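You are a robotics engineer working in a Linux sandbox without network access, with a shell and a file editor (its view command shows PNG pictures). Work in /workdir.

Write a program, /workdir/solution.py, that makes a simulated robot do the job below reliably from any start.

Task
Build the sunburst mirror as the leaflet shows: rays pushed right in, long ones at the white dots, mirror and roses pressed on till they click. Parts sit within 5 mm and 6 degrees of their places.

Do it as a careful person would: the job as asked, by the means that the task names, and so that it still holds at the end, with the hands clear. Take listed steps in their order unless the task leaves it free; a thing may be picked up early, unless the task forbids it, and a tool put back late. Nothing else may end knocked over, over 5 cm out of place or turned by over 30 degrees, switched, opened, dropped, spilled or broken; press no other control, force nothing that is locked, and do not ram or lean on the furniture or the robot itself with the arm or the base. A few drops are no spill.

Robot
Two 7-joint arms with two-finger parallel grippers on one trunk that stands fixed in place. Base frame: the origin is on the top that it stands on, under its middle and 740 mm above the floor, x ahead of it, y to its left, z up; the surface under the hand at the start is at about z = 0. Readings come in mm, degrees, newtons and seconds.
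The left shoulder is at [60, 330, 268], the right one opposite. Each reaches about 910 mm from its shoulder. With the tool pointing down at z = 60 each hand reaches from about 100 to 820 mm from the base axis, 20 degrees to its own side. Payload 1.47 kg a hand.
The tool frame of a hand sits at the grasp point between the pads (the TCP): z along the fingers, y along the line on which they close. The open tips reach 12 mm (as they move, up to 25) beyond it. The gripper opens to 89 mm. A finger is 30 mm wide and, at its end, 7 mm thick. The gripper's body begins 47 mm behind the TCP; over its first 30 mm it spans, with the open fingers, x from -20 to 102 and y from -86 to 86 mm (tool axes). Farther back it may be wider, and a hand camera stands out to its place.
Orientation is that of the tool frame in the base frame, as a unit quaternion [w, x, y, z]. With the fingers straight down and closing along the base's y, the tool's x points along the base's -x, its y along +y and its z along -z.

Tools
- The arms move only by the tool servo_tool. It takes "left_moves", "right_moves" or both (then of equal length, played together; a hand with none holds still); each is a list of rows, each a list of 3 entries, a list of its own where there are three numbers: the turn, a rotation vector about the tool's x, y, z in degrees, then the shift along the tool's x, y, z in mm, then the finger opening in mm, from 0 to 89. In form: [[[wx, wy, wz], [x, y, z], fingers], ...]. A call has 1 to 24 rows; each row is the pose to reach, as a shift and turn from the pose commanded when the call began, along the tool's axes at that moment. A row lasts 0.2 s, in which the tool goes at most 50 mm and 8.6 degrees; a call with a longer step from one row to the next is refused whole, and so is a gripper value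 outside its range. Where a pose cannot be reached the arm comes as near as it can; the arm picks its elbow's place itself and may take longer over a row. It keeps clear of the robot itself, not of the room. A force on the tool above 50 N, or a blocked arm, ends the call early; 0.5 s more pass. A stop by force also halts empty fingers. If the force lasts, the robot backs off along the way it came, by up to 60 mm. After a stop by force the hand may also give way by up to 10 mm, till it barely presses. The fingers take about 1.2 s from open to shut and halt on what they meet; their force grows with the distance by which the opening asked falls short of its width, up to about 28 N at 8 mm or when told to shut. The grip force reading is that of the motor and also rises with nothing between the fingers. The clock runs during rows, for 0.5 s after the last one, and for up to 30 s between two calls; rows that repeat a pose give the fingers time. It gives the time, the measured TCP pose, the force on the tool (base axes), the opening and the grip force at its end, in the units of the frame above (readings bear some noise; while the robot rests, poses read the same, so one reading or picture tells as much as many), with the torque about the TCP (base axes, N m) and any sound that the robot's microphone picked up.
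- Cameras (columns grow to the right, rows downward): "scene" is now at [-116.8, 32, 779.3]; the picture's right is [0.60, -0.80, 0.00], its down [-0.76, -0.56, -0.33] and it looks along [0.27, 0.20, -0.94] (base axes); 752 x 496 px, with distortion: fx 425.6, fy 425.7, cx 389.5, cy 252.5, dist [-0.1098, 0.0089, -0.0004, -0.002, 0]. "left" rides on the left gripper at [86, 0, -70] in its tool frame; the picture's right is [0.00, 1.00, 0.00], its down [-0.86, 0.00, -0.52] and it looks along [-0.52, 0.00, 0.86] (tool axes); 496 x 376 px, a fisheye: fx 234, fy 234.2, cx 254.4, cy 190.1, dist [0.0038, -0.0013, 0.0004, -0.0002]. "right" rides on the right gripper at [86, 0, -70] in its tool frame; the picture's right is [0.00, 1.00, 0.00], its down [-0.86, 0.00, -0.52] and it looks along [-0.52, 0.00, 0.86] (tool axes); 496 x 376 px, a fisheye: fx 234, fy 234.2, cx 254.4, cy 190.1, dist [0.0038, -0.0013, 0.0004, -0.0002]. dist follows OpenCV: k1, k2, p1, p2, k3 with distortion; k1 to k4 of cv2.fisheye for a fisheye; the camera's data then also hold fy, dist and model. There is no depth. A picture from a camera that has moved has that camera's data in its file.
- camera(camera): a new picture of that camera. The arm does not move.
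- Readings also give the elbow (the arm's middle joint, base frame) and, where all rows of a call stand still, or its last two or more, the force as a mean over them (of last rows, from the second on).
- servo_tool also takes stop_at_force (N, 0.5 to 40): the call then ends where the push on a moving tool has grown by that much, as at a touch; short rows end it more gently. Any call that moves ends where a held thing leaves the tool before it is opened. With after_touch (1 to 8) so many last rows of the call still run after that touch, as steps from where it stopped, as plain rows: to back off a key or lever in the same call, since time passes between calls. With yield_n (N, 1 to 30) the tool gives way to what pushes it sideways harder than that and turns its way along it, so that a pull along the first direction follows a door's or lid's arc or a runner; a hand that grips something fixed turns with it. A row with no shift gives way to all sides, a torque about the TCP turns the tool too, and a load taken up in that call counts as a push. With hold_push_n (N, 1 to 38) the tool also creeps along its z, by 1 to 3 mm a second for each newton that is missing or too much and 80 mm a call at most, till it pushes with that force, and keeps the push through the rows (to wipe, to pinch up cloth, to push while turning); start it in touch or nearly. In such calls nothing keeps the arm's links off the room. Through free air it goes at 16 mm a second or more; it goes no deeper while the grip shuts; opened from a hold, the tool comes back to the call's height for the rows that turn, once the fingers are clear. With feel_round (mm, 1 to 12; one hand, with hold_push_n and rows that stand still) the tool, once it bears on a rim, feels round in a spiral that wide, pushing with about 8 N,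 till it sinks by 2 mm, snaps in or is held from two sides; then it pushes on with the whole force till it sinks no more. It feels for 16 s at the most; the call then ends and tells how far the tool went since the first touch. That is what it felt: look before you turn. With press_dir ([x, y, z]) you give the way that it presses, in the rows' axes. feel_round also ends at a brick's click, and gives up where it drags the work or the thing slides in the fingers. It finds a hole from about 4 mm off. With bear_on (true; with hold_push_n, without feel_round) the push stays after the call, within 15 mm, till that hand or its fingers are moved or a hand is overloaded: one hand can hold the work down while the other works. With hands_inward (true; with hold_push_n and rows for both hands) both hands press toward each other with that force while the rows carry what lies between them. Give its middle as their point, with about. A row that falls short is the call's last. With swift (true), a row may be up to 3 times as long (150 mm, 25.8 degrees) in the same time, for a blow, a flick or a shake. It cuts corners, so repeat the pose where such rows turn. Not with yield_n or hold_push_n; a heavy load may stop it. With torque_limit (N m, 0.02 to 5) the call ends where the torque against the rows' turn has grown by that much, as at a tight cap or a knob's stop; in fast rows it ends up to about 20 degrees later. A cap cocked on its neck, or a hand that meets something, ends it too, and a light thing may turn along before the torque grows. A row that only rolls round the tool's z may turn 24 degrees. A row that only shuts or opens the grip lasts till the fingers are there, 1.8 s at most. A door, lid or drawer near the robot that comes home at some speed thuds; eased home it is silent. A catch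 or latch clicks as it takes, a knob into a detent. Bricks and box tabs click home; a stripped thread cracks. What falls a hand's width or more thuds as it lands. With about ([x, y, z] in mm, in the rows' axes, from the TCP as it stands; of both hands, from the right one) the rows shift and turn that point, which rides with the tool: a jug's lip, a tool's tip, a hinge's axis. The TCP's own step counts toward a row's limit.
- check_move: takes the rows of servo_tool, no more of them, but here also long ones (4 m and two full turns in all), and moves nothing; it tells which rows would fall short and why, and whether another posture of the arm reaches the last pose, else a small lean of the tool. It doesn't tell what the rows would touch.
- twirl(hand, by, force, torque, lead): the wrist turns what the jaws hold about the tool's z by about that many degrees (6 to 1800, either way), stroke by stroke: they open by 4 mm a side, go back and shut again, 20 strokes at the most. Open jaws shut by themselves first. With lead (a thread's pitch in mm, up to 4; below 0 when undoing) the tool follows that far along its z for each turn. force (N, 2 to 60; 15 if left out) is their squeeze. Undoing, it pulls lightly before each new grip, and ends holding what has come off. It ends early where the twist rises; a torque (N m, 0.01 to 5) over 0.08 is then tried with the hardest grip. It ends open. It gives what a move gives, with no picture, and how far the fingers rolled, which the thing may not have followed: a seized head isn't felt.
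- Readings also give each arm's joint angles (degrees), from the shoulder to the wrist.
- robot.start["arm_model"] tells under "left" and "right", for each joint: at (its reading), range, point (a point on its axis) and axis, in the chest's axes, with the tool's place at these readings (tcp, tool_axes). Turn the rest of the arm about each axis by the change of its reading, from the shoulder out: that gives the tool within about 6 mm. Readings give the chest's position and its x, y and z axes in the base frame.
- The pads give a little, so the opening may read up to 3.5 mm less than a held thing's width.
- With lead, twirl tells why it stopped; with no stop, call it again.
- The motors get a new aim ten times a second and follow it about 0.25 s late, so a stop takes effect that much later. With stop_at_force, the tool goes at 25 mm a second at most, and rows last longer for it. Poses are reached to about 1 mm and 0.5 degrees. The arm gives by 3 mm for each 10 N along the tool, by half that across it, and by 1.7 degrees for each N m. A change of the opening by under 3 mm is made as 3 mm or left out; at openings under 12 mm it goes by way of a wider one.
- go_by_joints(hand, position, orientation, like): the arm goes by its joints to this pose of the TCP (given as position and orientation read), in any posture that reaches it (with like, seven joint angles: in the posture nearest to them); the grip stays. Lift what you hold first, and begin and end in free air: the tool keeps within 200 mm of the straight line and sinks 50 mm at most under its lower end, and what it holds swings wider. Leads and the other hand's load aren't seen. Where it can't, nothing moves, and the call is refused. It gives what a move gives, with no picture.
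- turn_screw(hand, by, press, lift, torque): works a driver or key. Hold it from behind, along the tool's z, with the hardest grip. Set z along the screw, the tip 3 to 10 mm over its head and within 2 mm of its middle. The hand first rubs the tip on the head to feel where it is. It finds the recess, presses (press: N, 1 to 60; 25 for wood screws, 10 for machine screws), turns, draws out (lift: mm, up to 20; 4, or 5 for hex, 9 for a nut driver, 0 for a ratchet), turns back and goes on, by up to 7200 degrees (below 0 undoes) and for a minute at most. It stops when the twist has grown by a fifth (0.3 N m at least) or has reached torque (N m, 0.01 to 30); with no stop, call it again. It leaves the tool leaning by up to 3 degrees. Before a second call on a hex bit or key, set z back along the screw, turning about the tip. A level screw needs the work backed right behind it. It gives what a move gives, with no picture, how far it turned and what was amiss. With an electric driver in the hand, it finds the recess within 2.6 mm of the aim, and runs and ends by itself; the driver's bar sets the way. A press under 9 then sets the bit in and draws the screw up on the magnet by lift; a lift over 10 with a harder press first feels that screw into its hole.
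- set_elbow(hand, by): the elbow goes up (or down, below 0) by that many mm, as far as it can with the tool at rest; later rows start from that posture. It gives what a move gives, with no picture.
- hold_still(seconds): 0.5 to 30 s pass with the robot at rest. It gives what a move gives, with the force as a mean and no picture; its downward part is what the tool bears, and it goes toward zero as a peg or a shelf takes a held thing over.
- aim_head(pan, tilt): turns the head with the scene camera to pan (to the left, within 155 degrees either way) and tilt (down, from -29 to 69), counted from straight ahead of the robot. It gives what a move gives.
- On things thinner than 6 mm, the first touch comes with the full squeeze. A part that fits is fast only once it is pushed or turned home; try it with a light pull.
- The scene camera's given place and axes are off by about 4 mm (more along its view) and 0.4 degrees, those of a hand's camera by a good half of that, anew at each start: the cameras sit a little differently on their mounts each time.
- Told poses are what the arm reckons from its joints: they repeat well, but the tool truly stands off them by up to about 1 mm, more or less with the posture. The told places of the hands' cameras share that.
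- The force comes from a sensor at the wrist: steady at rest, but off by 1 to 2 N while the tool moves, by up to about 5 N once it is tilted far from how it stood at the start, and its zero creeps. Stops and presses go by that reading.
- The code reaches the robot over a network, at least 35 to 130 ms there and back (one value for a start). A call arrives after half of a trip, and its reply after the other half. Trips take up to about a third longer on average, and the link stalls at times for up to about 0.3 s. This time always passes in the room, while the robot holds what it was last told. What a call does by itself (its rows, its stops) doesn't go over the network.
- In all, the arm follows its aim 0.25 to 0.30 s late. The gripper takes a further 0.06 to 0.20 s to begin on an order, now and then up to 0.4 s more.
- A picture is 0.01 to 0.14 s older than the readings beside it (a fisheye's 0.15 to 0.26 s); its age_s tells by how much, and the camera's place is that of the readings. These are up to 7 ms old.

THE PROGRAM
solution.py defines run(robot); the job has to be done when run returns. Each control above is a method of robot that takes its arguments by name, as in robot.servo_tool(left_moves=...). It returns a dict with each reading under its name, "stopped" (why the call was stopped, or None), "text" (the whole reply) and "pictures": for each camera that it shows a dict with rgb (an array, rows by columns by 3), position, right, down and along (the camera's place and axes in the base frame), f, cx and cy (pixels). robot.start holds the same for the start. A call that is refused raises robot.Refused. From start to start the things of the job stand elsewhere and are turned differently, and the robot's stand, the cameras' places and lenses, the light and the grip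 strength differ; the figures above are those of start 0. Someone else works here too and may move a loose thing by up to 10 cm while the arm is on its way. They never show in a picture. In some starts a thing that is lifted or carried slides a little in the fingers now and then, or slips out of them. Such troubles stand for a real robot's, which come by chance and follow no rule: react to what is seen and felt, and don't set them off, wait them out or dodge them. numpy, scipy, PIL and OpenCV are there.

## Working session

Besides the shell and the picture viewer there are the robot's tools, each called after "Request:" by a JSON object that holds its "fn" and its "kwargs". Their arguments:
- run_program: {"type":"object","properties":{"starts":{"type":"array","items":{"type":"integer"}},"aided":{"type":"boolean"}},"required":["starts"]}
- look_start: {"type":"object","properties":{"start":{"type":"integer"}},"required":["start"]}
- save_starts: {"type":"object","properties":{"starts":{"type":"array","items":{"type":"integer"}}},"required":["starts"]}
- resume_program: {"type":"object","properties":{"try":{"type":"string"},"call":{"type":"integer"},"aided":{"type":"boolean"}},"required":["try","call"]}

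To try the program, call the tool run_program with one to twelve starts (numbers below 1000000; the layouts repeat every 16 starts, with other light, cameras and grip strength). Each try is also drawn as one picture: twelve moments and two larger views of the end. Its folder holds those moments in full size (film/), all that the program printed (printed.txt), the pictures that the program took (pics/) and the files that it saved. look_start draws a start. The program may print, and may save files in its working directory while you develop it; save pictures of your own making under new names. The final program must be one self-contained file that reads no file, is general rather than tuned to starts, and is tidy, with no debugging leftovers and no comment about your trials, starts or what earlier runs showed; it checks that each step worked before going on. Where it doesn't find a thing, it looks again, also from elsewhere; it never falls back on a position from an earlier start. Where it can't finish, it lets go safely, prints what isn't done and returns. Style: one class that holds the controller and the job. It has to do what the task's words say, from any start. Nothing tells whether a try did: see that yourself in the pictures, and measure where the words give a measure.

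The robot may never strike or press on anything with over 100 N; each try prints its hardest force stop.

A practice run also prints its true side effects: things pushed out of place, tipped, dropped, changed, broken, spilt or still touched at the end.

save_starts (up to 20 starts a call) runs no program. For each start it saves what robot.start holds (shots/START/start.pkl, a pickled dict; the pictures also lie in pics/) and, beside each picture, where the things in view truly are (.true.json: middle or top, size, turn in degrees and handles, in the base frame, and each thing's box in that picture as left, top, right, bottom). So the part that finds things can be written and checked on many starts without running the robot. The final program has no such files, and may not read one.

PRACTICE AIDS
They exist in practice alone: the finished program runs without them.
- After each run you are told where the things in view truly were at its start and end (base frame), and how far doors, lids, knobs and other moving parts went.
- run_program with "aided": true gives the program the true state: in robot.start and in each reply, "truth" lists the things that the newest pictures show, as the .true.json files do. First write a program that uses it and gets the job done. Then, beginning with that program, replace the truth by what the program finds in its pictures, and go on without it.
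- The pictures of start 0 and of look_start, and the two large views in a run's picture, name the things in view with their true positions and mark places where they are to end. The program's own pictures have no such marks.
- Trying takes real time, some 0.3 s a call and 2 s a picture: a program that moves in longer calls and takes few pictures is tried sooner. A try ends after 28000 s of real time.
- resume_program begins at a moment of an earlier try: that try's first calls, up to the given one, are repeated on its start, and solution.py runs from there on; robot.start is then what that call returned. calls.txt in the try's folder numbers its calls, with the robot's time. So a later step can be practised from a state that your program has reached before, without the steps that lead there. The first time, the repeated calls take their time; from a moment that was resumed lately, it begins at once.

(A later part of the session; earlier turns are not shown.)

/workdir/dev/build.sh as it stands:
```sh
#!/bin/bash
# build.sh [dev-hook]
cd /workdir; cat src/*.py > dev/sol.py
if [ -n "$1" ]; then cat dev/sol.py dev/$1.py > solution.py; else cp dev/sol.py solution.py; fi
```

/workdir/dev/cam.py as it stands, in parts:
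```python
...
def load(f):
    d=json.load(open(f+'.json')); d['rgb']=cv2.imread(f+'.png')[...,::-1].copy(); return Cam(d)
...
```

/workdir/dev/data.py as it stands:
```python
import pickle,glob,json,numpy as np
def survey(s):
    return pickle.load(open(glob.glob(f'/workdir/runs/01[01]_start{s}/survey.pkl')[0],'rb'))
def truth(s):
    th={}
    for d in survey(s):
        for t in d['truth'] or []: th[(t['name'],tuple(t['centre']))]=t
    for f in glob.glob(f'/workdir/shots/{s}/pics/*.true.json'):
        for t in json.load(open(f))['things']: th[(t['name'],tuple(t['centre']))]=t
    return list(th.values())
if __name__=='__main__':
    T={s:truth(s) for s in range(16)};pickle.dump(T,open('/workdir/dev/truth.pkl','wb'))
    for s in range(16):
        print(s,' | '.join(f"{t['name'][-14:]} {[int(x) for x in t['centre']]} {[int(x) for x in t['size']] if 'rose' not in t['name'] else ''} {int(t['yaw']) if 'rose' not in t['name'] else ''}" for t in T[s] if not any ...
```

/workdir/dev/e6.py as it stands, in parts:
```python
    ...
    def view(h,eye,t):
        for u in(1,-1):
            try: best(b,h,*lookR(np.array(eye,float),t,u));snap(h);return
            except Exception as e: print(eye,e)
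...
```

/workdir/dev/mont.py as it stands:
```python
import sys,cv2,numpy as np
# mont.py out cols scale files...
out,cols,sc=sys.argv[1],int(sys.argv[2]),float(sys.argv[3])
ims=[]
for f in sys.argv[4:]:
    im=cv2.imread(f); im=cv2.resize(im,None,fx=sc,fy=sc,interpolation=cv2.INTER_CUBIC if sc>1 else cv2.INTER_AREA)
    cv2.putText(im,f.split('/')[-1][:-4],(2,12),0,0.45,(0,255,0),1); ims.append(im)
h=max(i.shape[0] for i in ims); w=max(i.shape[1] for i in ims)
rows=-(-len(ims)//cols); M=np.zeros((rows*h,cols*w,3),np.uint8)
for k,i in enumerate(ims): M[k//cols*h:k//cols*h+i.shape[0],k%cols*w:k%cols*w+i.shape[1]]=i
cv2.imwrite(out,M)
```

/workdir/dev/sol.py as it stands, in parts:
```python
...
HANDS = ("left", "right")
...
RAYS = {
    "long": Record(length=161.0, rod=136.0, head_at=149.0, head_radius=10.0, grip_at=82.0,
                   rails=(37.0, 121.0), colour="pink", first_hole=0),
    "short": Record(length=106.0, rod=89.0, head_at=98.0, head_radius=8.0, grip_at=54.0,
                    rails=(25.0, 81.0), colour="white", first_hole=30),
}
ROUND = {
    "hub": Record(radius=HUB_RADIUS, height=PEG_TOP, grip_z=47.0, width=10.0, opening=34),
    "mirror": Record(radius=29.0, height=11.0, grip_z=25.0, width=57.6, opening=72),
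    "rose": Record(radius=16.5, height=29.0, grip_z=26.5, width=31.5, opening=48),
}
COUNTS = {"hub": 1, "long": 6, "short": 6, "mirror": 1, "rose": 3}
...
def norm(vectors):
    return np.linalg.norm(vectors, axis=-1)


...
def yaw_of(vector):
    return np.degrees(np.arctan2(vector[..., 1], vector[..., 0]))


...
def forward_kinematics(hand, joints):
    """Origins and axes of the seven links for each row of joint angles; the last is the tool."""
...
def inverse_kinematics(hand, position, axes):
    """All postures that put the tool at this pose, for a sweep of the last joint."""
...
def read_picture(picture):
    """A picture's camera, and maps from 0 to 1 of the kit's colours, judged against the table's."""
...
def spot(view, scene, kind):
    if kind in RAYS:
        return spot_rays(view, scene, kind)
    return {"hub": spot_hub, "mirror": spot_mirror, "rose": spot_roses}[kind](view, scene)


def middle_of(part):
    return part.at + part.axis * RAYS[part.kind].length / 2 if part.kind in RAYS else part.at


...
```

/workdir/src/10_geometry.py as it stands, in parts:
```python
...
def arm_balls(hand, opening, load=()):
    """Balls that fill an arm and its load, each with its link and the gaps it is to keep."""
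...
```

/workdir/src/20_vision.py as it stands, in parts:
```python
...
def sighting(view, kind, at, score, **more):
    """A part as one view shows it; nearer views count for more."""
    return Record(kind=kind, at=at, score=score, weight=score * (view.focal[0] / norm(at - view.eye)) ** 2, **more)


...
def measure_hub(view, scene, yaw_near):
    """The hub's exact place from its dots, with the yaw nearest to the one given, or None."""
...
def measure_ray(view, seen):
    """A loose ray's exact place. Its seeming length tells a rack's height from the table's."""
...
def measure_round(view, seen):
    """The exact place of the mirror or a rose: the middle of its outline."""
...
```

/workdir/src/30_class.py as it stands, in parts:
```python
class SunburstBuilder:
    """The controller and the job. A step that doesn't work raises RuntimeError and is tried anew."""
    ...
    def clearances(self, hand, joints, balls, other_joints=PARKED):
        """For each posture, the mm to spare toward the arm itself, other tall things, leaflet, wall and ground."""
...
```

View /workdir/start0/pics/000_scene.png

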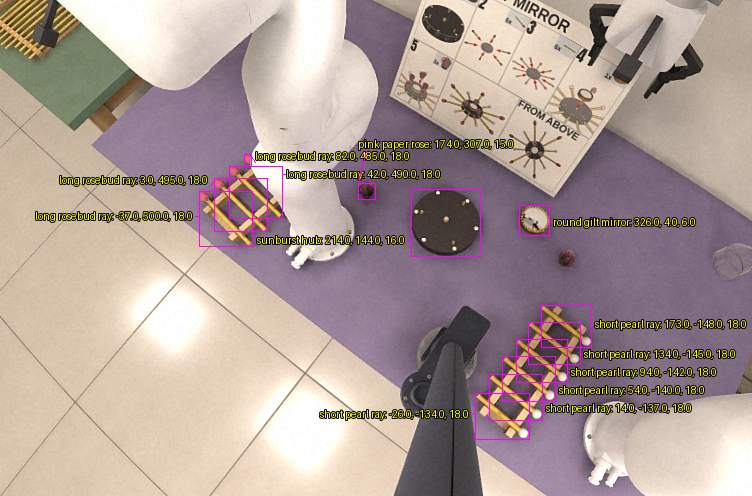

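```bash
cd /workdir && dev/build.sh && cat > dev/t_kin.py <<'E'
import sys,time,pickle;sys.path.insert(0,'/workdir/dev')
from sol import *
from data import *
np.set_printoptions(precision=1,suppress=True,linewidth=200)
for s in (0,3,4):
    st=pickle.load(open(f'/workdir/shots/{s}/start.pkl','rb'))
    for h in HANDS:
        q=np.array(st[f'{h}_joint angles']);o,f=forward_kinematics(h,q)
        R=Rotation.from_quat(np.roll(st[f'{h}_orientation'],-1)).as_matrix()
        print(s,h,o[0,-1]-st[f'{h}_position'],Rotation.from_matrix(R.T@f[0,-1]).as_rotvec(degrees=True),q,st['chest position'],end=' ')
        t=time.time();Q=inverse_kinematics(h,o[0,-1],f[0,-1]);t=time.time()-t
        o2,f2=forward_kinematics(h,Q);print(len(Q),norm(o2[:,-1]-o[0,-1]).max(),np.abs(f2[:,-1]-f[0,-1]).max(),np.abs(Q-q).max(1).min(),t)
S=pickle.load(open('/workdir/runs/008_start4/samples.pkl','rb'))
print(len(S),S[0].keys() if isinstance(S[0],dict) else S[0])
E
python dev/t_kin.py; ls runs/005_start13/pics | head -20; ls runs/009_start5 runs/009_start5/pics | head -50; cat runs/009_start5/pics/001*.json | head -40
```

```text
0 left [-0.1 -0.   0.2] [ 0.  0. -0.] [-87.3 -14.8  -1.4 124.7  -0.4  70.1  91.5] [0.0, 0.1, 267.9] 52 5.547696359810498e-13 1.0247336833246745e-15 7.038116942312044 0.0004229545593261719
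0 right [-0.3  0.  -0.5] [-0.   0.1  0. ] [  36.1   11.     5.8   92.6   -1.3   76.4 -137.9] [0.0, 0.1, 267.9] 31 6.253179779119989e-13 1.233605231854007e-15 0.7284542640448874 0.0003211498260498047
3 left [ 0.1  0.1 -0.4] [ 0. -0. -0.] [  24.6    8.5   16.1   94.3   -2.4   77.5 -138.9] [0.2, 0.0, 268.0] 33 6.484715564164888e-13 1.028962071797368e-15 7.710615822281504 0.0003333091735839844
3 right [-0.2 -0.2 -0.5] [-0.   0.1  0.1] [-84.2 -15.2  -3.9 115.2  -1.1  80.1  92.1] [0.2, 0.0, 268.0] 43 6.75127780608574e-13 1.1180292802670522e-15 10.062983878814222 0.0002815723419189453
4 left [-0.4  0.1 -0. ] [ 0.  0. -0.] [-86.4 -15.2  -2.1 115.1  -0.6  80.1  91.7] [0.0, -0.1, 267.9] 43 4.3383856571136184e-13 1.0058414604691146e-15 8.13285593855204 0.00030112266540527344
4 right [-0.6  0.4 -0.4] [ 0.   0.1 -0.1] [  30.8   10.4   11.2   89.2   -2.1   80.6 -137.9] [0.0, -0.1, 267.9] 30 6.39490929341608e-13 1.1483869410966463e-15 0.7740019921231003 0.0002951622009277344
416 dict_keys(['kind', 'q', 'ql', 'g', 'text', 't', 'want', 'q0', 't0'])
113_right.json
113_right.png
114_left.json
114_left.png
115_scene.json
115_scene.png
132_left.json
132_left.png
runs/009_start5:
calls.txt
film
film.png
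pics
printed.txt
solution.py

runs/009_start5/pics:
000_left.json
000_left.png
000_right.json
000_right.png
000_scene.json
000_scene.png
004_left.json
004_left.png
008_left.json
008_left.png
011_left.json
011_left.png
013_left.json
013_left.png
035_left.json
035_left.png
039_left.json
039_left.png
042_left.json
042_left.png
046_left.json
046_left.png
048_left.json
048_left.png
070_left.json
070_left.png
074_left.json
074_left.png
077_left.json
077_left.png
081_left.json
081_left.png
083_left.json
083_left.png
108_left.json
108_left.png
110_right.json
110_right.png
113_right.json
113_right.pngcat: 'runs/009_start5/pics/001*.json': No such file or directory
```

```bash
cd /workdir && cat > dev/t_self.py <<'E'
import sys,time,pickle,re;sys.path.insert(0,'/workdir/dev')
from sol import *
np.set_printoptions(precision=0,suppress=True,linewidth=200)
S=pickle.load(open('/workdir/runs/008_start4/samples.pkl','rb'))
W=pickle.load(open('/workdir/dev/worlds.pkl','rb'))
b=SunburstBuilder(Record(start={}));t,l,ta,p=W[4];b.scene=Record(table=t,leaflet=l,tall=[],racks=[])
import collections
print(collections.Counter((s['kind'],'would meet' in s['text']) for s in S))
print(S[0]['ql'],S[0]['g'])
bad=[];good=[]
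for s in S:
    if s['kind']=='refused':continue
    c=b.clearances('right',np.array([s['q']],float),arm_balls('right',s['g']),np.array(s['ql'],float))[0]
    (bad if 'would meet' in s['text'] else good).append(min(c[0],c[1]))
    if 'would meet' in s['text'] and min(c[0],c[1])>-2: print(np.array(s['q']),c)
print(np.sort(bad));print(np.sort(good)[:60])
E
python dev/t_self.py; cat runs/009_start5/pics/004_left.json | tr -d ' \n'; cat dev/e7.py | head -60
```

```text
Counter({('servo', False): 194, ('go', False): 105, ('servo', True): 93, ('refused', False): 24})
[-86.4, -15.2, -2.1, 115.1, -0.6, 80.1, 91.7] 8.4
[143. -27. -60. 162. 152. -56.  -0.] [ -2.  73. 329. 282. 297.  23.]
[ 125.   31. -134.  163. -148.  -62. -168.] [ -1. 107. 403. 232. 340.  -2.]
[-13. -96. -61. 181. -56. 104. 120.] [  1. 116. 324.  34. 232. -16.]
[   3.  -28.   12.  165. -158.  -49. -108.] [  0. 148. 388. 230. 353.  16.]
[ -25.  -45.   -9.  169.  161.  -41. -135.] [ -1. 140. 377. 142. 381.   7.]
[ 24. -68. -20. 179. -11.  81. -91.] [  4. 145. 377. 102. 330. -12.]
[-58. -67.   4. 181.  14.  67. 144.] [ -2.  10. 268. 150. 344. -16.]
[105. -36. -18. 175. 139. -35. -41.] [  2. 121. 365. 252. 239.  -3.]
[ 33. -32. -25. 161. 169. -36.  28.] [ -0. 148. 377. 236. 356.  -4.]
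[ 40. -78. -62. 166. 133. -75. -12.] [  4. 142. 378. 141. 300.  14.]
[ 84. -59. -46. 174. 131. -70. 138.] [  2. 137. 414. 239. 337.  -2.]
[ 52. -39. -60. 163. 156. -36.  -9.] [ -1. 122. 383. 224. 230.  21.]
[  84.   50. -130.  168. -140.  -67.  -21.] [ -1. 121. 365. 250. 362.  10.]
[ 131.   38. -127.  163. -161.  -46. -119.] [  3.  73. 358. 226. 307.  13.]
[ 66. -44. -51. 168. 154. -44. 162.] [  0. 137. 394. 225. 263.  10.]
[  17.  -54.  -14.  178.  -11.   65. -153.] [ -2. 152. 378. 136. 299. -10.]
[  93.  107. -112.  175.   64.  110.  -63.] [  1.   8. 256. 244. 224.  -3.]
[ 66.  58. -65. 152.  21.  87. -47.] [  14.   90.  360.  256. -158.   42.]
[-58. -48. -46. -45. -44. -43. -42. -42. -35. -35. -33. -32. -30. -28. -27. -26. -26. -23. -21. -18. -17. -17. -17. -17. -15. -15. -15. -14. -14. -14. -14. -14. -14. -14. -14. -13. -12. -12. -12.
 -11. -11. -11. -10. -10. -10.  -9.  -9.  -9.  -9.  -9.  -8.  -8.  -8.  -8.  -8.  -7.  -7.  -6.  -6.  -5.  -5.  -5.  -5.  -5.  -4.  -3.  -3.  -3.  -3.  -2.  -2.  -2.  -2.  -2.  -2.  -2.  -2.  -2.
  -1.  -1.  -1.  -1.  -0.   0.   0.   1.   1.   2.   2.   3.   4.   4.  14.]
[-53. -51. -50. -45. -41. -40. -39. -35. -33. -32. -31. -28. -27. -27. -25. -23. -22. -21. -21. -20. -18. -18. -17. -16. -16. -16. -16. -16. -15. -15. -15. -15. -14. -13. -13. -13. -13. -13. -11.
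 -11. -10. -10. -10. -10.  -9.  -9.  -9.  -9.  -8.  -8.  -8.  -7.  -7.  -7.  -7.  -6.  -6.  -6.  -5.  -5.]
{"position":[281.1,-179.8,180.1],"right":[1.0,0.0026,0.0012],"down":[0.0016,-0.8565,0.5162],"along":[0.0024,-0.5162,-0.8565],"f":234.0,"cx":254.4,"cy":190.1,"fy":234.2,"dist":[0.0038,-0.0013,0.0004,-0.0002],"model":"fisheye","age_s":0.248}def run(robot):
    b=B(robot);L=[]
    def snap(c):
        o=b.pic(c);L.append((o['pictures'][c],b.st['left_joint angles'],b.st['right_joint angles'],b.st['left_grip_width'],b.st['right_grip_width']))
    goq(b,'right',[0,20,0,70,0,90,0]);b.go('right',g=8)
    b.up(robot.aim_head(pan=-45,tilt=35));snap('scene')
    goq(b,'right',[0,30,-60,50,0,80,90]);snap('scene')
    goq(b,'right',[0,30,60,40,0,80,0]);snap('scene')
    goq(b,'right',[30,20,0,100,0,0,0]);b.up(robot.aim_head(pan=-30,tilt=35));snap('scene')
    pickle.dump(L,open('snaps.pkl','wb'))
    rng=np.random.default_rng(0);S=[]
    def rec(kind,**k): S.append(dict(kind=kind,q=b.st['right_joint angles'],ql=b.st['left_joint angles'],g=b.st['right_grip_width'],text=b.st['text'],t=b.st['t'],**k))
    for i in range(130):
        mast=i%3==2
        if mast: a=np.radians(rng.uniform(-90,20));c=np.array([0,0,rng.uniform(75,150)]);r=230
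        else: a=np.radians(rng.uniform(-70,80));c=np.array([60,-330,rng.uniform(75,130)]);r=rng.uniform(170,260)
        u=np.array([np.cos(a),np.sin(a),0]);p=c+r*u;R=down(rng.uniform(0,360),rng.uniform(-20,20),rng.uniform(-15,15))
        Q=ik('right',p,R)
        if not len(Q): continue
        P,_=fk('right',Q);Q=Q[(P[:,3,0]>-90)&(P[:,3,2]>250)&(np.abs(Q[:,0])<120)]
        if not len(Q): continue
        q=Q[rng.integers(len(Q))];q0=b.st['right_joint angles'];t0=b.st['t']
        try: goq(b,'right',q)
        except robot.Refused as e: rec('refused',want=q,why=str(e));continue
        rec('go',want=q,q0=q0,t0=t0)
        for k in range(4):
            q0=b.st['right_joint angles'];o=b.go('right',b.cmd['right'][0]-45*u,step=15);rec('servo',q0=q0,cmd=b.cmd['right'])
            if 'reach' in o['text'] or o['stopped']: break
        b.sync('right');b.go('right',p,R);b.sync('right')
    pickle.dump(S,open('samples.pkl','wb'))
```

```bash
cd /workdir && cat > dev/pics.py <<'E'
import json,glob,numpy as np
from PIL import Image
def load(f):
    f=f[:-4] if f.endswith('.png') else f
    d=json.load(open(f+'.json'));d['rgb']=np.array(Image.open(f+'.png').convert('RGB'));return d
E
python - <<'E'
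import sys;sys.path.insert(0,'/workdir/dev')
from pics import *
for r in ('002_start3','003_start13','005_start13','009_start5','012_start13'):
    print(r,end=': ')
    for f in sorted(glob.glob(f'/workdir/runs/{r}/pics/*[t].png')):
        try:d=json.load(open(f[:-4]+'.json'))
        except: continue
        print(f.split('/')[-1][:5],[int(x) for x in d['position']],end=' ')
    print()
E
python dev/t_survey.py
```

```text
002_start3: 000_l [376, 0, 375] 000_r [-17, -730, 404] 003_l [213, -122, 190] 005_l [183, -122, 130] 010_l [244, 55, 100] 012_l [245, 77, 58] 016_l [235, 138, 130] 018_l [236, 138, 100] 021_l [189, 234, 170] 032_l [361, 49, 365] 
003_start13: 000_l [-17, 729, 359] 000_r [376, 22, 351] 026_l [294, 240, 150] 032_l [294, 241, 120] 036_l [294, 240, 136] 042_r [342, -177, 158] 044_r [343, -178, 106] 047_r [344, -178, 106] 049_r [343, -177, 158] 
005_start13: 113_r [406, 2, 101] 114_l [234, 237, 118] 132_l [234, 235, 171] 
009_start5: 000_l [374, -58, 292] 000_r [-6, -730, 383] 004_l [281, -179, 180] 008_l [281, -180, 95] 011_l [230, -45, 180] 013_l [230, -45, 127] 035_l [231, -45, 181] 039_l [329, 39, 180] 042_l [330, 39, 103] 046_l [353, -99, 179] 048_l [353, -99, 139] 070_l [353, -99, 180] 074_l [370, 45, 181] 077_l [371, 45, 97] 081_l [251, -263, 179] 083_l [251, -262, 132] 108_l [249, -263, 179] 110_r [214, -603, 180] 113_r [275, -478, 370] 
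012_start13: 176_r [504, -134, 180] 177_l [242, 225, 157] 
0 [268. 200.] [364. 708.] 0.0 leaf [405. 204.] 0 0.67 [ 496. -379.]59  | hub 1 e4 s3.5 | long 6 e14 s0.8 | short 7 e7 s1.9 X0.4[ 77. 442.] | mirror 1 e4 s5.0 | rose 3 e7 s3.0 8
1 [  30. -300.] [362. 708.] 0.0 leaf [-111. -332.] -180 0.67 [-218.  268.]55 [-166.  279.]55  | hub 1 e4 s1.9 | long 6 e17 s1.4 | short 7 e13 s3.4 X0.4[ 106. -621.] | mirror 1 e9 s4.0 | rose 3 e11 s4.0 7
2 [ 218. -148.] [362. 708.] 0.0 leaf [ 377. -176.] 0 0.66 [ 450. -735.]60  | hub 1 e7 s1.6 | long 6 e10 s1.8 | short 6 e15 s2.2 | mirror 1 e9 s3.0 | rose 3 e9 s4.0 7
3 [ 270. -194.] [362. 702.] 0.0 leaf [ 409. -154.] 1 0.65 [ 498. -775.]69  | hub 2 e3 s3.0 X0.8[ 262. -132.] | long 6 e7 s1.8 | short 6 e12 s2.2 | mirror 1 e11 s3.0 | rose 3 e10 s4.0 7
4 [ 26. 306.] [362. 714.] 0.0 leaf [-111.  316.] -184 0.71 [-197.  880.]58  | hub 1 e11 s4.0 | long 6 e8 s3.4 | short 6 e3 s1.8 | mirror 1 e10 s3.0 | rose 3 e12 s3.0 8
5 [ 270. -206.] [362. 714.] 0.0 leaf [ 369. -316.] 0 0.67 [ 520. -771.]81  | hub 1 e9 s3.6 | long 6 e4 s1.9 | short 7 e22 s0.7 X0.4[ 111. -419.] | mirror 1 e5 s5.0 | rose 3 e6 s3.0 8
6 [ 32. 314.] [360. 718.] 0.0 leaf [-87. 260.] -180 0.7 [-194.  877.]55 [154. 970.]59  | hub 1 e2 s3.7 | long 6 e6 s3.6 | short 6 e4 s1.7 | mirror 1 e6 s3.0 | rose 3 e5 s3.0 8
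7 [  80. -242.] [360. 698.] 0.0 leaf [ -61. -172.] -180 0.63 [-158.  304.]55 [-124.  344.]55  | hub 1 e11 s3.9 | long 6 e5 s1.7 | short 6 e9 s2.0 | mirror 1 e9 s4.0 | rose 3 e10 s3.0 8
8 [ 82. 262.] [358. 718.] 0.0 leaf [-35. 266.] -183 0.69 [-143.  826.]58  | hub 1 e2 s4.7 | long 6 e2 s4.2 | short 6 e3 s1.8 | mirror 1 e4 s2.0 | rose 3 e2 s3.0 8
9 [ 267. -203.] [362. 706.] -0.3 leaf [ 405. -203.] 0 0.67 [ 497. -781.]69  | hub 1 e9 s3.2 | long 6 e8 s2.7 | short 7 e15 s0.5 X0.4[-109. -579.] | mirror 1 e2 s5.0 | rose 3 e10 s3.0 8
10 [ 268. -204.] [364. 708.] 0.0 leaf [ 387. -122.] 4 0.7 [ 508. -719.]84  | hub 1 e7 s3.3 | long 6 e13 s2.5 | short 6 e4 s3.2 | mirror 1 e1 s4.0 | rose 3 e14 s3.0 8
11 [  32. -296.] [360. 704.] 0.0 leaf [-101. -316.] -178 0.7 [-188.  268.]55  | hub 1 e4 s2.9 | long 6 e4 s1.8 | short 6 e6 s2.5 | mirror 1 e3 s3.0 | rose 3 e7 s2.0 7
12 [ 268. -202.] [361. 709.] 0.3 leaf [ 365. -183.] 6 0.68 [ 495. -776.]65  | hub 1 e7 s3.9 | long 6 e8 s1.8 | short 6 e12 s1.8 | mirror 1 e6 s4.0 | rose 3 e10 s3.0 7
13 [ 77. 265.] [358. 718.] 0.4 leaf [-67. 269.] -180 0.57 [-145.  824.]59 [232. 924.]55  | hub 1 e4 s4.5 | long 6 e3 s3.5 | short 6 e4 s1.8 | mirror 1 e5 s2.0 | rose 3 e2 s3.0 8
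14 [ 80. 248.] [368. 712.] 0.0 leaf [-63. 318.] -175 0.67 [-148.  835.]55  | hub 1 e12 s3.2 | long 8 e12 s3.4 X1.9[302.  -1.] X0.9[182.  21.] | short 6 e6 s0.9 | mirror 1 e6 s1.0 | rose 3 e13 s2.0 8
15 [ 268. -294.] [364. 708.] -0.4 leaf [ 373. -383.] 0 0.71 [ 517. -885.]85  | hub 1 e8 s2.3 | long 6 e6 s1.2 | short 9 e10 s2.8 X0.8[  62. -585.] X0.6[ 108. -575.] X0.4[ -18. -587.] | mirror 1 e5 s2.0 | rose 3 e6 s3.0 7
```

```bash
cd /workdir && python - <<'E'
import re
p='src/20_vision.py';s=open(p).read()
s=s.replace('''    """A part as one view shows it; nearer views count for more."""
    return Record(kind=kind, at=at, score=score, weight=score * (view.focal[0] / norm(at - view.eye)) ** 2, **more)''','''    """A part as one view shows it; nearer views tell its place better."""
    return Record(kind=kind, at=at, score=score * (1 if view.fisheye else 0.4), weight=score / norm(at - view.eye) ** 2, **more)''')
open(p,'w').write(s)
E
dev/build.sh; python dev/t_survey.py | cut -d'|' -f2-
```

```text
 hub 1 e6 s2.1 | long 6 e5 s0.8 | short 7 e7 s0.8 X0.4[ 77. 442.] | mirror 1 e4 s3.2 | rose 3 e6 s2.2 9
 hub 1 e4 s1.7 | long 6 e4 s1.4 | short 7 e6 s1.8 X0.2[ 106. -621.] | mirror 1 e5 s2.2 | rose 3 e7 s1.6 8
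 hub 1 e7 s0.6 | long 6 e10 s0.7 | short 6 e5 s1.5 | mirror 1 e2 s1.8 | rose 3 e7 s2.8 9
 hub 1 e2 s2.4 | long 6 e7 s0.7 | short 9 e3 s2.2 X0.4[  32. -563.] X0.4[  -8. -567.] X0.3[ -50. -571.] | mirror 1 e3 s2.4 | rose 3 e3 s2.8 8
 hub 1 e1 s2.5 | long 6 e5 s1.8 | short 6 e3 s1.8 | mirror 1 e1 s1.8 | rose 3 e10 s1.2 8
 hub 1 e3 s2.1 | long 6 e4 s0.8 | short 7 e22 s0.7 X0.4[ 111. -419.] | mirror 1 e5 s3.2 | rose 3 e6 s3.0 8
 hub 1 e2 s2.3 | long 6 e7 s1.9 | short 6 e4 s1.7 | mirror 1 e4 s1.8 | rose 3 e14 s1.2 8
 hub 1 e2 s2.4 | long 6 e5 s1.7 | short 6 e7 s0.8 | mirror 1 e9 s1.6 | rose 3 e4 s1.8 8
 hub 1 e4 s3.2 | long 6 e5 s2.6 | short 6 e3 s1.8 | mirror 1 e4 s1.4 | rose 3 e7 s2.2 9
 hub 1 e1 s1.7 | long 6 e8 s1.1 | short 7 e3 s0.5 X0.2[-109. -579.] | mirror 1 e2 s3.2 | rose 3 e3 s3.0 8
 hub 1 e7 s1.6 | long 6 e9 s1.0 | short 6 e4 s2.7 | mirror 1 e1 s2.8 | rose 3 e12 s1.8 8
 hub 1 e4 s2.1 | long 6 e4 s1.8 | short 6 e5 s1.0 | mirror 1 e3 s1.2 | rose 3 e4 s1.4 8
 hub 1 e6 s2.4 | long 6 e8 s0.7 | short 6 e5 s1.8 | mirror 1 e4 s3.4 | rose 3 e10 s1.2 8
 hub 1 e6 s3.1 | long 6 e9 s1.9 | short 6 e4 s1.8 | mirror 1 e3 s1.4 | rose 3 e2 s1.2 8
 hub 1 e11 s2.3 | long 6 e5 s2.7 | short 6 e6 s0.9 | mirror 1 e6 s1.0 | rose 4 e13 s0.8 X0.4[ 12. 624.] 8
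 hub 1 e8 s1.1 | long 6 e9 s0.9 | short 9 e10 s2.4 X0.3[  62. -585.] X0.2[ 108. -575.] X0.1[ -18. -587.] | mirror 1 e5 s2.0 | rose 3 e6 s3.0 8
```

```bash
cd /workdir && cat > dev/t_close.py <<'E'
import sys,time,pickle;sys.path.insert(0,'/workdir/dev')
from sol import *
from pics import *
np.set_printoptions(precision=1,suppress=True,linewidth=200)
W=pickle.load(open('/workdir/dev/worlds.pkl','rb'));T=pickle.load(open('/workdir/dev/truth.pkl','rb'));KN={'hub':'hub','long':'long rosebud','short':'short pearl','mirror':'mirror','rose':'paper rose'}
for r,s,names in (('002_start3',3,'003_left 005_left 010_left 016_left 018_left 021_left'),('003_start13',13,'026_left 032_left 036_left 042_right 044_right'),('009_start5',5,'004_left 011_left 039_left 046_left 081_left 110_right')):
  t,l,_,_=W[s];sc=Record(table=t,leaflet=l)
  for n in names.split():
    v=read_picture(load(f'/workdir/runs/{r}/pics/{n}'));print(r,n,v.eye)
    for k in COUNTS:
        tr=[x for x in T[s] if KN[k] in x['name']];t0=time.time()
        for x in spot(v,sc,k):
            m=measure_hub(v,sc,0) if k=='hub' else measure_ray(v,x) if k in RAYS else measure_round(v,x)
            if m is None: print('   ',k,'none',middle_of(x));continue
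            b=min(tr,key=lambda b:norm(b['centre']-middle_of(m)))
            print('   ',k,middle_of(m),'err',middle_of(m)-b['centre'],'yaw',round(m.yaw if k in ROUND else yaw_of(m.axis),1),b['yaw'],'misfit',round(getattr(m,'misfit',0),2),len(getattr(m,'angles',[])))
E
python dev/t_close.py
```

```text
002_start3 003_left [ 213.2 -122.4  190.2]
    hub [ 243.9 -123.1    0. ] err [ -1.1  -1.1 -16. ] yaw 13.4 -167.0 misfit 0.18 6
    mirror [ 231.5 -359.     0. ] err [ 0.5  0.  -6. ] yaw 0.0 73.0 misfit 0 0
    rose [ 324.2 -331.1    0. ] err [ -1.8   2.9 -15. ] yaw 0.0 157.0 misfit 0 0
    rose [279.  123.7   0. ] err [ -3.   -5.3 -15. ] yaw 0.0 -170.0 misfit 0 0
    rose [235.2  50.3  -0. ] err [ -1.8  -2.7 -15. ] yaw 0.0 -105.0 misfit 0 0
002_start3 005_left [ 183.5 -122.3  130.1]
    hub [ 243.7 -122.3    0. ] err [ -1.3  -0.3 -16. ] yaw 13.4 -167.0 misfit 0.4 6
    rose [234.1  49.   -0. ] err [ -2.9  -4.  -15. ] yaw 0.0 -105.0 misfit 0 0
002_start3 010_left [244.6  55.6 100.1]
    rose [235.4  52.4  -0. ] err [ -1.6  -0.6 -15. ] yaw 0.0 -105.0 misfit 0 0
002_start3 016_left [235.5 138.3 130.4]
    rose [281.7 129.7   0. ] err [ -0.3   0.7 -15. ] yaw 0.0 -170.0 misfit 0 0
    rose [235.1  51.1   0. ] err [ -1.9  -1.9 -15. ] yaw 0.0 -105.0 misfit 0 0
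002_start3 018_left [236.3 138.7 100.1]
    rose [281.7 129.3   0. ] err [ -0.3   0.3 -15. ] yaw 0.0 -170.0 misfit 0 0
    rose [234.6  53.2   0. ] err [ -2.4   0.2 -15. ] yaw 0.0 -105.0 misfit 0 0
002_start3 021_left [189.2 234.5 170.2]
    long [140.6 178.4  18. ] err [-0.4 -0.6  0. ] yaw 94.7 95.0 misfit -1.31 0
    long [100.9 178.1  18. ] err [-0.1  3.1  0. ] yaw 94.9 95.0 misfit -4.45 0
    long [ 22.2 169.3  18. ] err [1.2 0.3 0. ] yaw 94.7 95.0 misfit -2.19 0
    long [ 61.8 172.3  18. ] err [0.8 0.3 0. ] yaw 94.7 95.0 misfit -1.96 0
    long [181.6 181.6  18. ] err [ 0.6 -0.4  0. ] yaw 93.4 95.0 misfit -1.09 0
    rose [281.8 130.1   0. ] err [ -0.2   1.1 -15. ] yaw 0.0 -170.0 misfit 0 0
    rose [234.5  54.7  -0. ] err [ -2.5   1.7 -15. ] yaw 0.0 -105.0 misfit 0 0
003_start13 026_left [294.9 240.  150.6]
    hub [295.7 152.9   0. ] err [  0.7  -2.1 -16. ] yaw 6.0 66.0 misfit 1.43 4
003_start13 032_left [294.4 241.  120.6]
    hub [295.6 152.5   0. ] err [  0.6  -2.5 -16. ] yaw 6.0 66.0 misfit 1.91 4
003_start13 036_left [294.3 240.6 136. ]
003_start13 042_right [ 342.8 -177.8  158. ]
    long [253.  -86.5  18. ] err [-8.   9.5  0. ] yaw -87.6 -88.0 misfit 7.44 0
    long none [291.5 -92.7  15. ]
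    long [337.3 -81.9  18. ] err [-3.7 11.1  0. ] yaw -87.5 -88.0 misfit 8.7 0
    long none [124.6 -96.8  15. ]
    long [211.4 -88.5  18. ] err [-9.6  9.5  0. ] yaw -87.7 -88.0 misfit 7.29 0
    long [169.6 -90.7  18. ] err [-11.4   8.3   0. ] yaw -87.6 -88.0 misfit 7.12 0
003_start13 044_right [ 343.2 -178.6  106. ]
    long none [336.6 -88.8  15. ]
    long none [202.1 -95.2  15. ]
    long [250.8 -83.9  18. ] err [-10.2  12.1   0. ] yaw -87.5 -88.0 misfit 9.22 0
    long none [201.5 -90.7  15. ]
009_start5 004_left [ 281.1 -179.8  180.1]
    mirror [ 282.2 -266.2   -0. ] err [ 1.2 -1.2 -6. ] yaw 0.0 -6.0 misfit 0 0
    rose [ 291.6 -436.9   -0. ] err [  2.6   0.1 -15. ] yaw 0.0 134.0 misfit 0 0
009_start5 011_left [230.9 -45.4 180.7]
    hub [ 230.7 -131.4    0. ] err [  1.7  -0.4 -16. ] yaw -21.1 159.0 misfit 2.92 5
    short none [ 221.5 -164.6   15. ]
009_start5 039_left [329.3  39.7 180.1]
    hub [ 232.1 -136.6    0. ] err [  3.1  -5.6 -16. ] yaw -21.5 159.0 misfit 2.72 4
    long [209.3 179.6  18. ] err [ 2.3 -0.4  0. ] yaw 97.7 98.0 misfit 6.88 0
    long none [166.5 181.8  15. ]
    rose [244.8  39.3  -0. ] err [  1.8  -0.7 -15. ] yaw 0.0 114.0 misfit 0 0
    rose [363.1 133.1   0. ] err [  6.1   3.1 -15. ] yaw 0.0 125.0 misfit 0 0
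009_start5 046_left [353.4 -99.9 179.7]
    hub [ 231.9 -133.9    0. ] err [  2.9  -2.9 -16. ] yaw -21.3 159.0 misfit 2.66 4
    rose [191.  -91.6   0. ] err [ -52.  -131.6  -15. ] yaw 0.0 114.0 misfit 0 0
    rose [ 177.4 -110.1   -0. ] err [ -65.6 -150.1  -15. ] yaw 0.0 114.0 misfit 0 0
009_start5 081_left [ 251.1 -263.2  179. ]
    hub [ 230.8 -132.6    0. ] err [  1.8  -1.6 -16. ] yaw -19.5 159.0 misfit 2.38 3
009_start5 110_right [ 214.3 -603.8  180.3]
    short [ 120.2 -444.9   18. ] err [0.2 4.1 0. ] yaw -80.1 -80.0 misfit 0.1 0
    short none [ 157.3 -435.5   15. ]
    short none [  39.3 -457.5   15. ]
    short [   4.4 -467.4   18. ] err [2.4 1.6 0. ] yaw -81.0 -80.0 misfit -1.96 0
    short [ -31.9 -474.2   18. ] err [6.1 1.8 0. ] yaw -78.5 -80.0 misfit -0.65 0
```

```bash
cd /workdir && python - <<'E'
import json
for s in (0,1,3,5,13):
  for c in ('left','right','scene'):
    d=json.load(open(f'shots/{s}/pics/000_{c}.json'));print(s,c,{k:v for k,v in d.items() if k in('f','fy','cx','cy','dist')})
E
head -c 2500 runs/003_start13/printed.txt; python dev/mont.py /tmp/m.png 2 1.5 runs/009_start5/pics/011_left.png runs/003_start13/pics/042_right.png runs/003_start13/pics/026_left.png runs/009_start5/pics/110_right.png
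```

```text
0 left {'f': 234.0, 'cx': 254.4, 'cy': 190.1, 'fy': 234.2, 'dist': [0.0038, -0.0013, 0.0004, -0.0002]}
0 right {'f': 234.0, 'cx': 254.4, 'cy': 190.1, 'fy': 234.2, 'dist': [0.0038, -0.0013, 0.0004, -0.0002]}
0 scene {'f': 425.6, 'cx': 389.5, 'cy': 252.5, 'fy': 425.7, 'dist': [-0.1098, 0.0089, -0.0004, -0.002, 0]}
1 left {'f': 234.0, 'cx': 254.4, 'cy': 190.1, 'fy': 234.2, 'dist': [0.0038, -0.0013, 0.0004, -0.0002]}
1 right {'f': 234.0, 'cx': 254.4, 'cy': 190.1, 'fy': 234.2, 'dist': [0.0038, -0.0013, 0.0004, -0.0002]}
1 scene {'f': 405.2, 'cx': 389.5, 'cy': 252.5, 'fy': 405.3, 'dist': [-0.1098, 0.0089, -0.0004, -0.002, 0]}
3 left {'f': 234.0, 'cx': 254.4, 'cy': 190.1, 'fy': 234.2, 'dist': [0.0038, -0.0013, 0.0004, -0.0002]}
3 right {'f': 234.0, 'cx': 254.4, 'cy': 190.1, 'fy': 234.2, 'dist': [0.0038, -0.0013, 0.0004, -0.0002]}
3 scene {'f': 444.2, 'cx': 389.5, 'cy': 252.5, 'fy': 444.4, 'dist': [-0.1098, 0.0089, -0.0004, -0.002, 0]}
5 left {'f': 234.0, 'cx': 254.4, 'cy': 190.1, 'fy': 234.2, 'dist': [0.0038, -0.0013, 0.0004, -0.0002]}
5 right {'f': 234.0, 'cx': 254.4, 'cy': 190.1, 'fy': 234.2, 'dist': [0.0038, -0.0013, 0.0004, -0.0002]}
5 scene {'f': 389.4, 'cx': 389.5, 'cy': 252.5, 'fy': 389.5, 'dist': [-0.1098, 0.0089, -0.0004, -0.002, 0]}
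13 left {'f': 234.0, 'cx': 254.4, 'cy': 190.1, 'fy': 234.2, 'dist': [0.0038, -0.0013, 0.0004, -0.0002]}
13 right {'f': 234.0, 'cx': 254.4, 'cy': 190.1, 'fy': 234.2, 'dist': [0.0038, -0.0013, 0.0004, -0.0002]}
13 scene {'f': 432.3, 'cx': 389.5, 'cy': 252.5, 'fy': 432.4, 'dist': [-0.1098, 0.0089, -0.0004, -0.002, 0]}
[ 24.00343737 -14.44452069   3.69687777 136.77009204   1.09088082
  57.6503201  115.        ] t: 5.7
left_position: [68.3, 730.2, 289.2]
left_orientation: [0.0, 0.0, 1.0, 0.0]
left_ft_force: [-0.1, 0.1, 0.0]
left_moment: [-0.01, -0.01, 0.0]
left_grip_width: 88.8
left_grip_force: 0.0
left_joint angles: [-86.8, -15.1, -1.8, 122.5, -0.5, 72.6, 91.6]
left_elbow: [57.1, 304.9, 565.0]
right_position: [400.0, -150.3, 200.2]
right_orientation: [0.001, 0.721, -0.693, -0.001]
right_ft_force: [-0.1, 0.0, 0.3]
right_moment: [0.0, -0.01, 0.0]
right_grip_width: 88.8
right_grip_force: 0.1
right_joint angles: [21.8, -14.4, 5.8, 136.7, 1.7, 57.7, 114.3]
right_elbow: [36.9, -333.0, 565.0]
chest position: [0.1, 0.1, 268.1]
chest axes: [[1.0, 0.0, 0.0], [0.0, 1.0, 0.0], [0.0, 0.0, 1.0]]
head pan, tilt: [34.7, 65.1]
[ 15.75945452 -43.89756422  -2.71564333 166.34683816  -2.23137188
  57.53824573 105.        ] [15.3, -44.2, -2.1, 166.5, -1.9, 57.5, 104.9] 8.6
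STOP stopped in row 16 (left hand): the force on the tool changed by as much as was asked; the commanded pose now lies on the row's line, as far along as the tool got
touch89 14.6 [295.1, 274.9, 12.3] F [-0.1, -0.2, -0.1] M [0.03, -0.01, 0.01] g 88.8 0.1 ["stopped in row 16 (left hand): the force on the tool changed by as much as was asked; the commanded pose now lies on the row's line, as far along as the tool got"]
STOP stopped in row 10 (left hand): the force on the tool changed by as much as was asked; the commanded pose now lies on the row's line, as far along as the tool got
touch40 20.5 [294.6, 275.1, 24.3] F [0.1, -0.4, 0.1] M [0.05, 0.0, 0.01] g 39.2 0.1 ["stopped in row 10 (left hand): the force on the tool changed by as much as was asked; the commanded pose now lies on the row's line, as far along as the tool got"]
STOP stopped in row 10 (left hand): the force on the tool changed by as much as was asked; the commanded pose now lies on the row's line, as far along as the tool got
touch8 26.0 [295.0, 275.1, 25.0] F [-0.5, -0.6, 1.2] M [0.05, -0.03, 0.01] g 8.8 0.0 ["stopped in row 10 (left hand): the force on the tool changed by as much as was asked; the commanded pose now lies on the row's line, as far along as the tool got"]
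STOP stopped in row 10 (left hand): the force on the tool changed by as much as was asked; the commanded pose now lies on the row's line, as far along as the tool got
touch0 31.4 [295.2, 275.1, 24.2] F [-0.1, -0.2, 0.8] M [0.04, 0.0, 0.01] g 0.0 20.9 ["stopped in row 10 (left hand): the force
```

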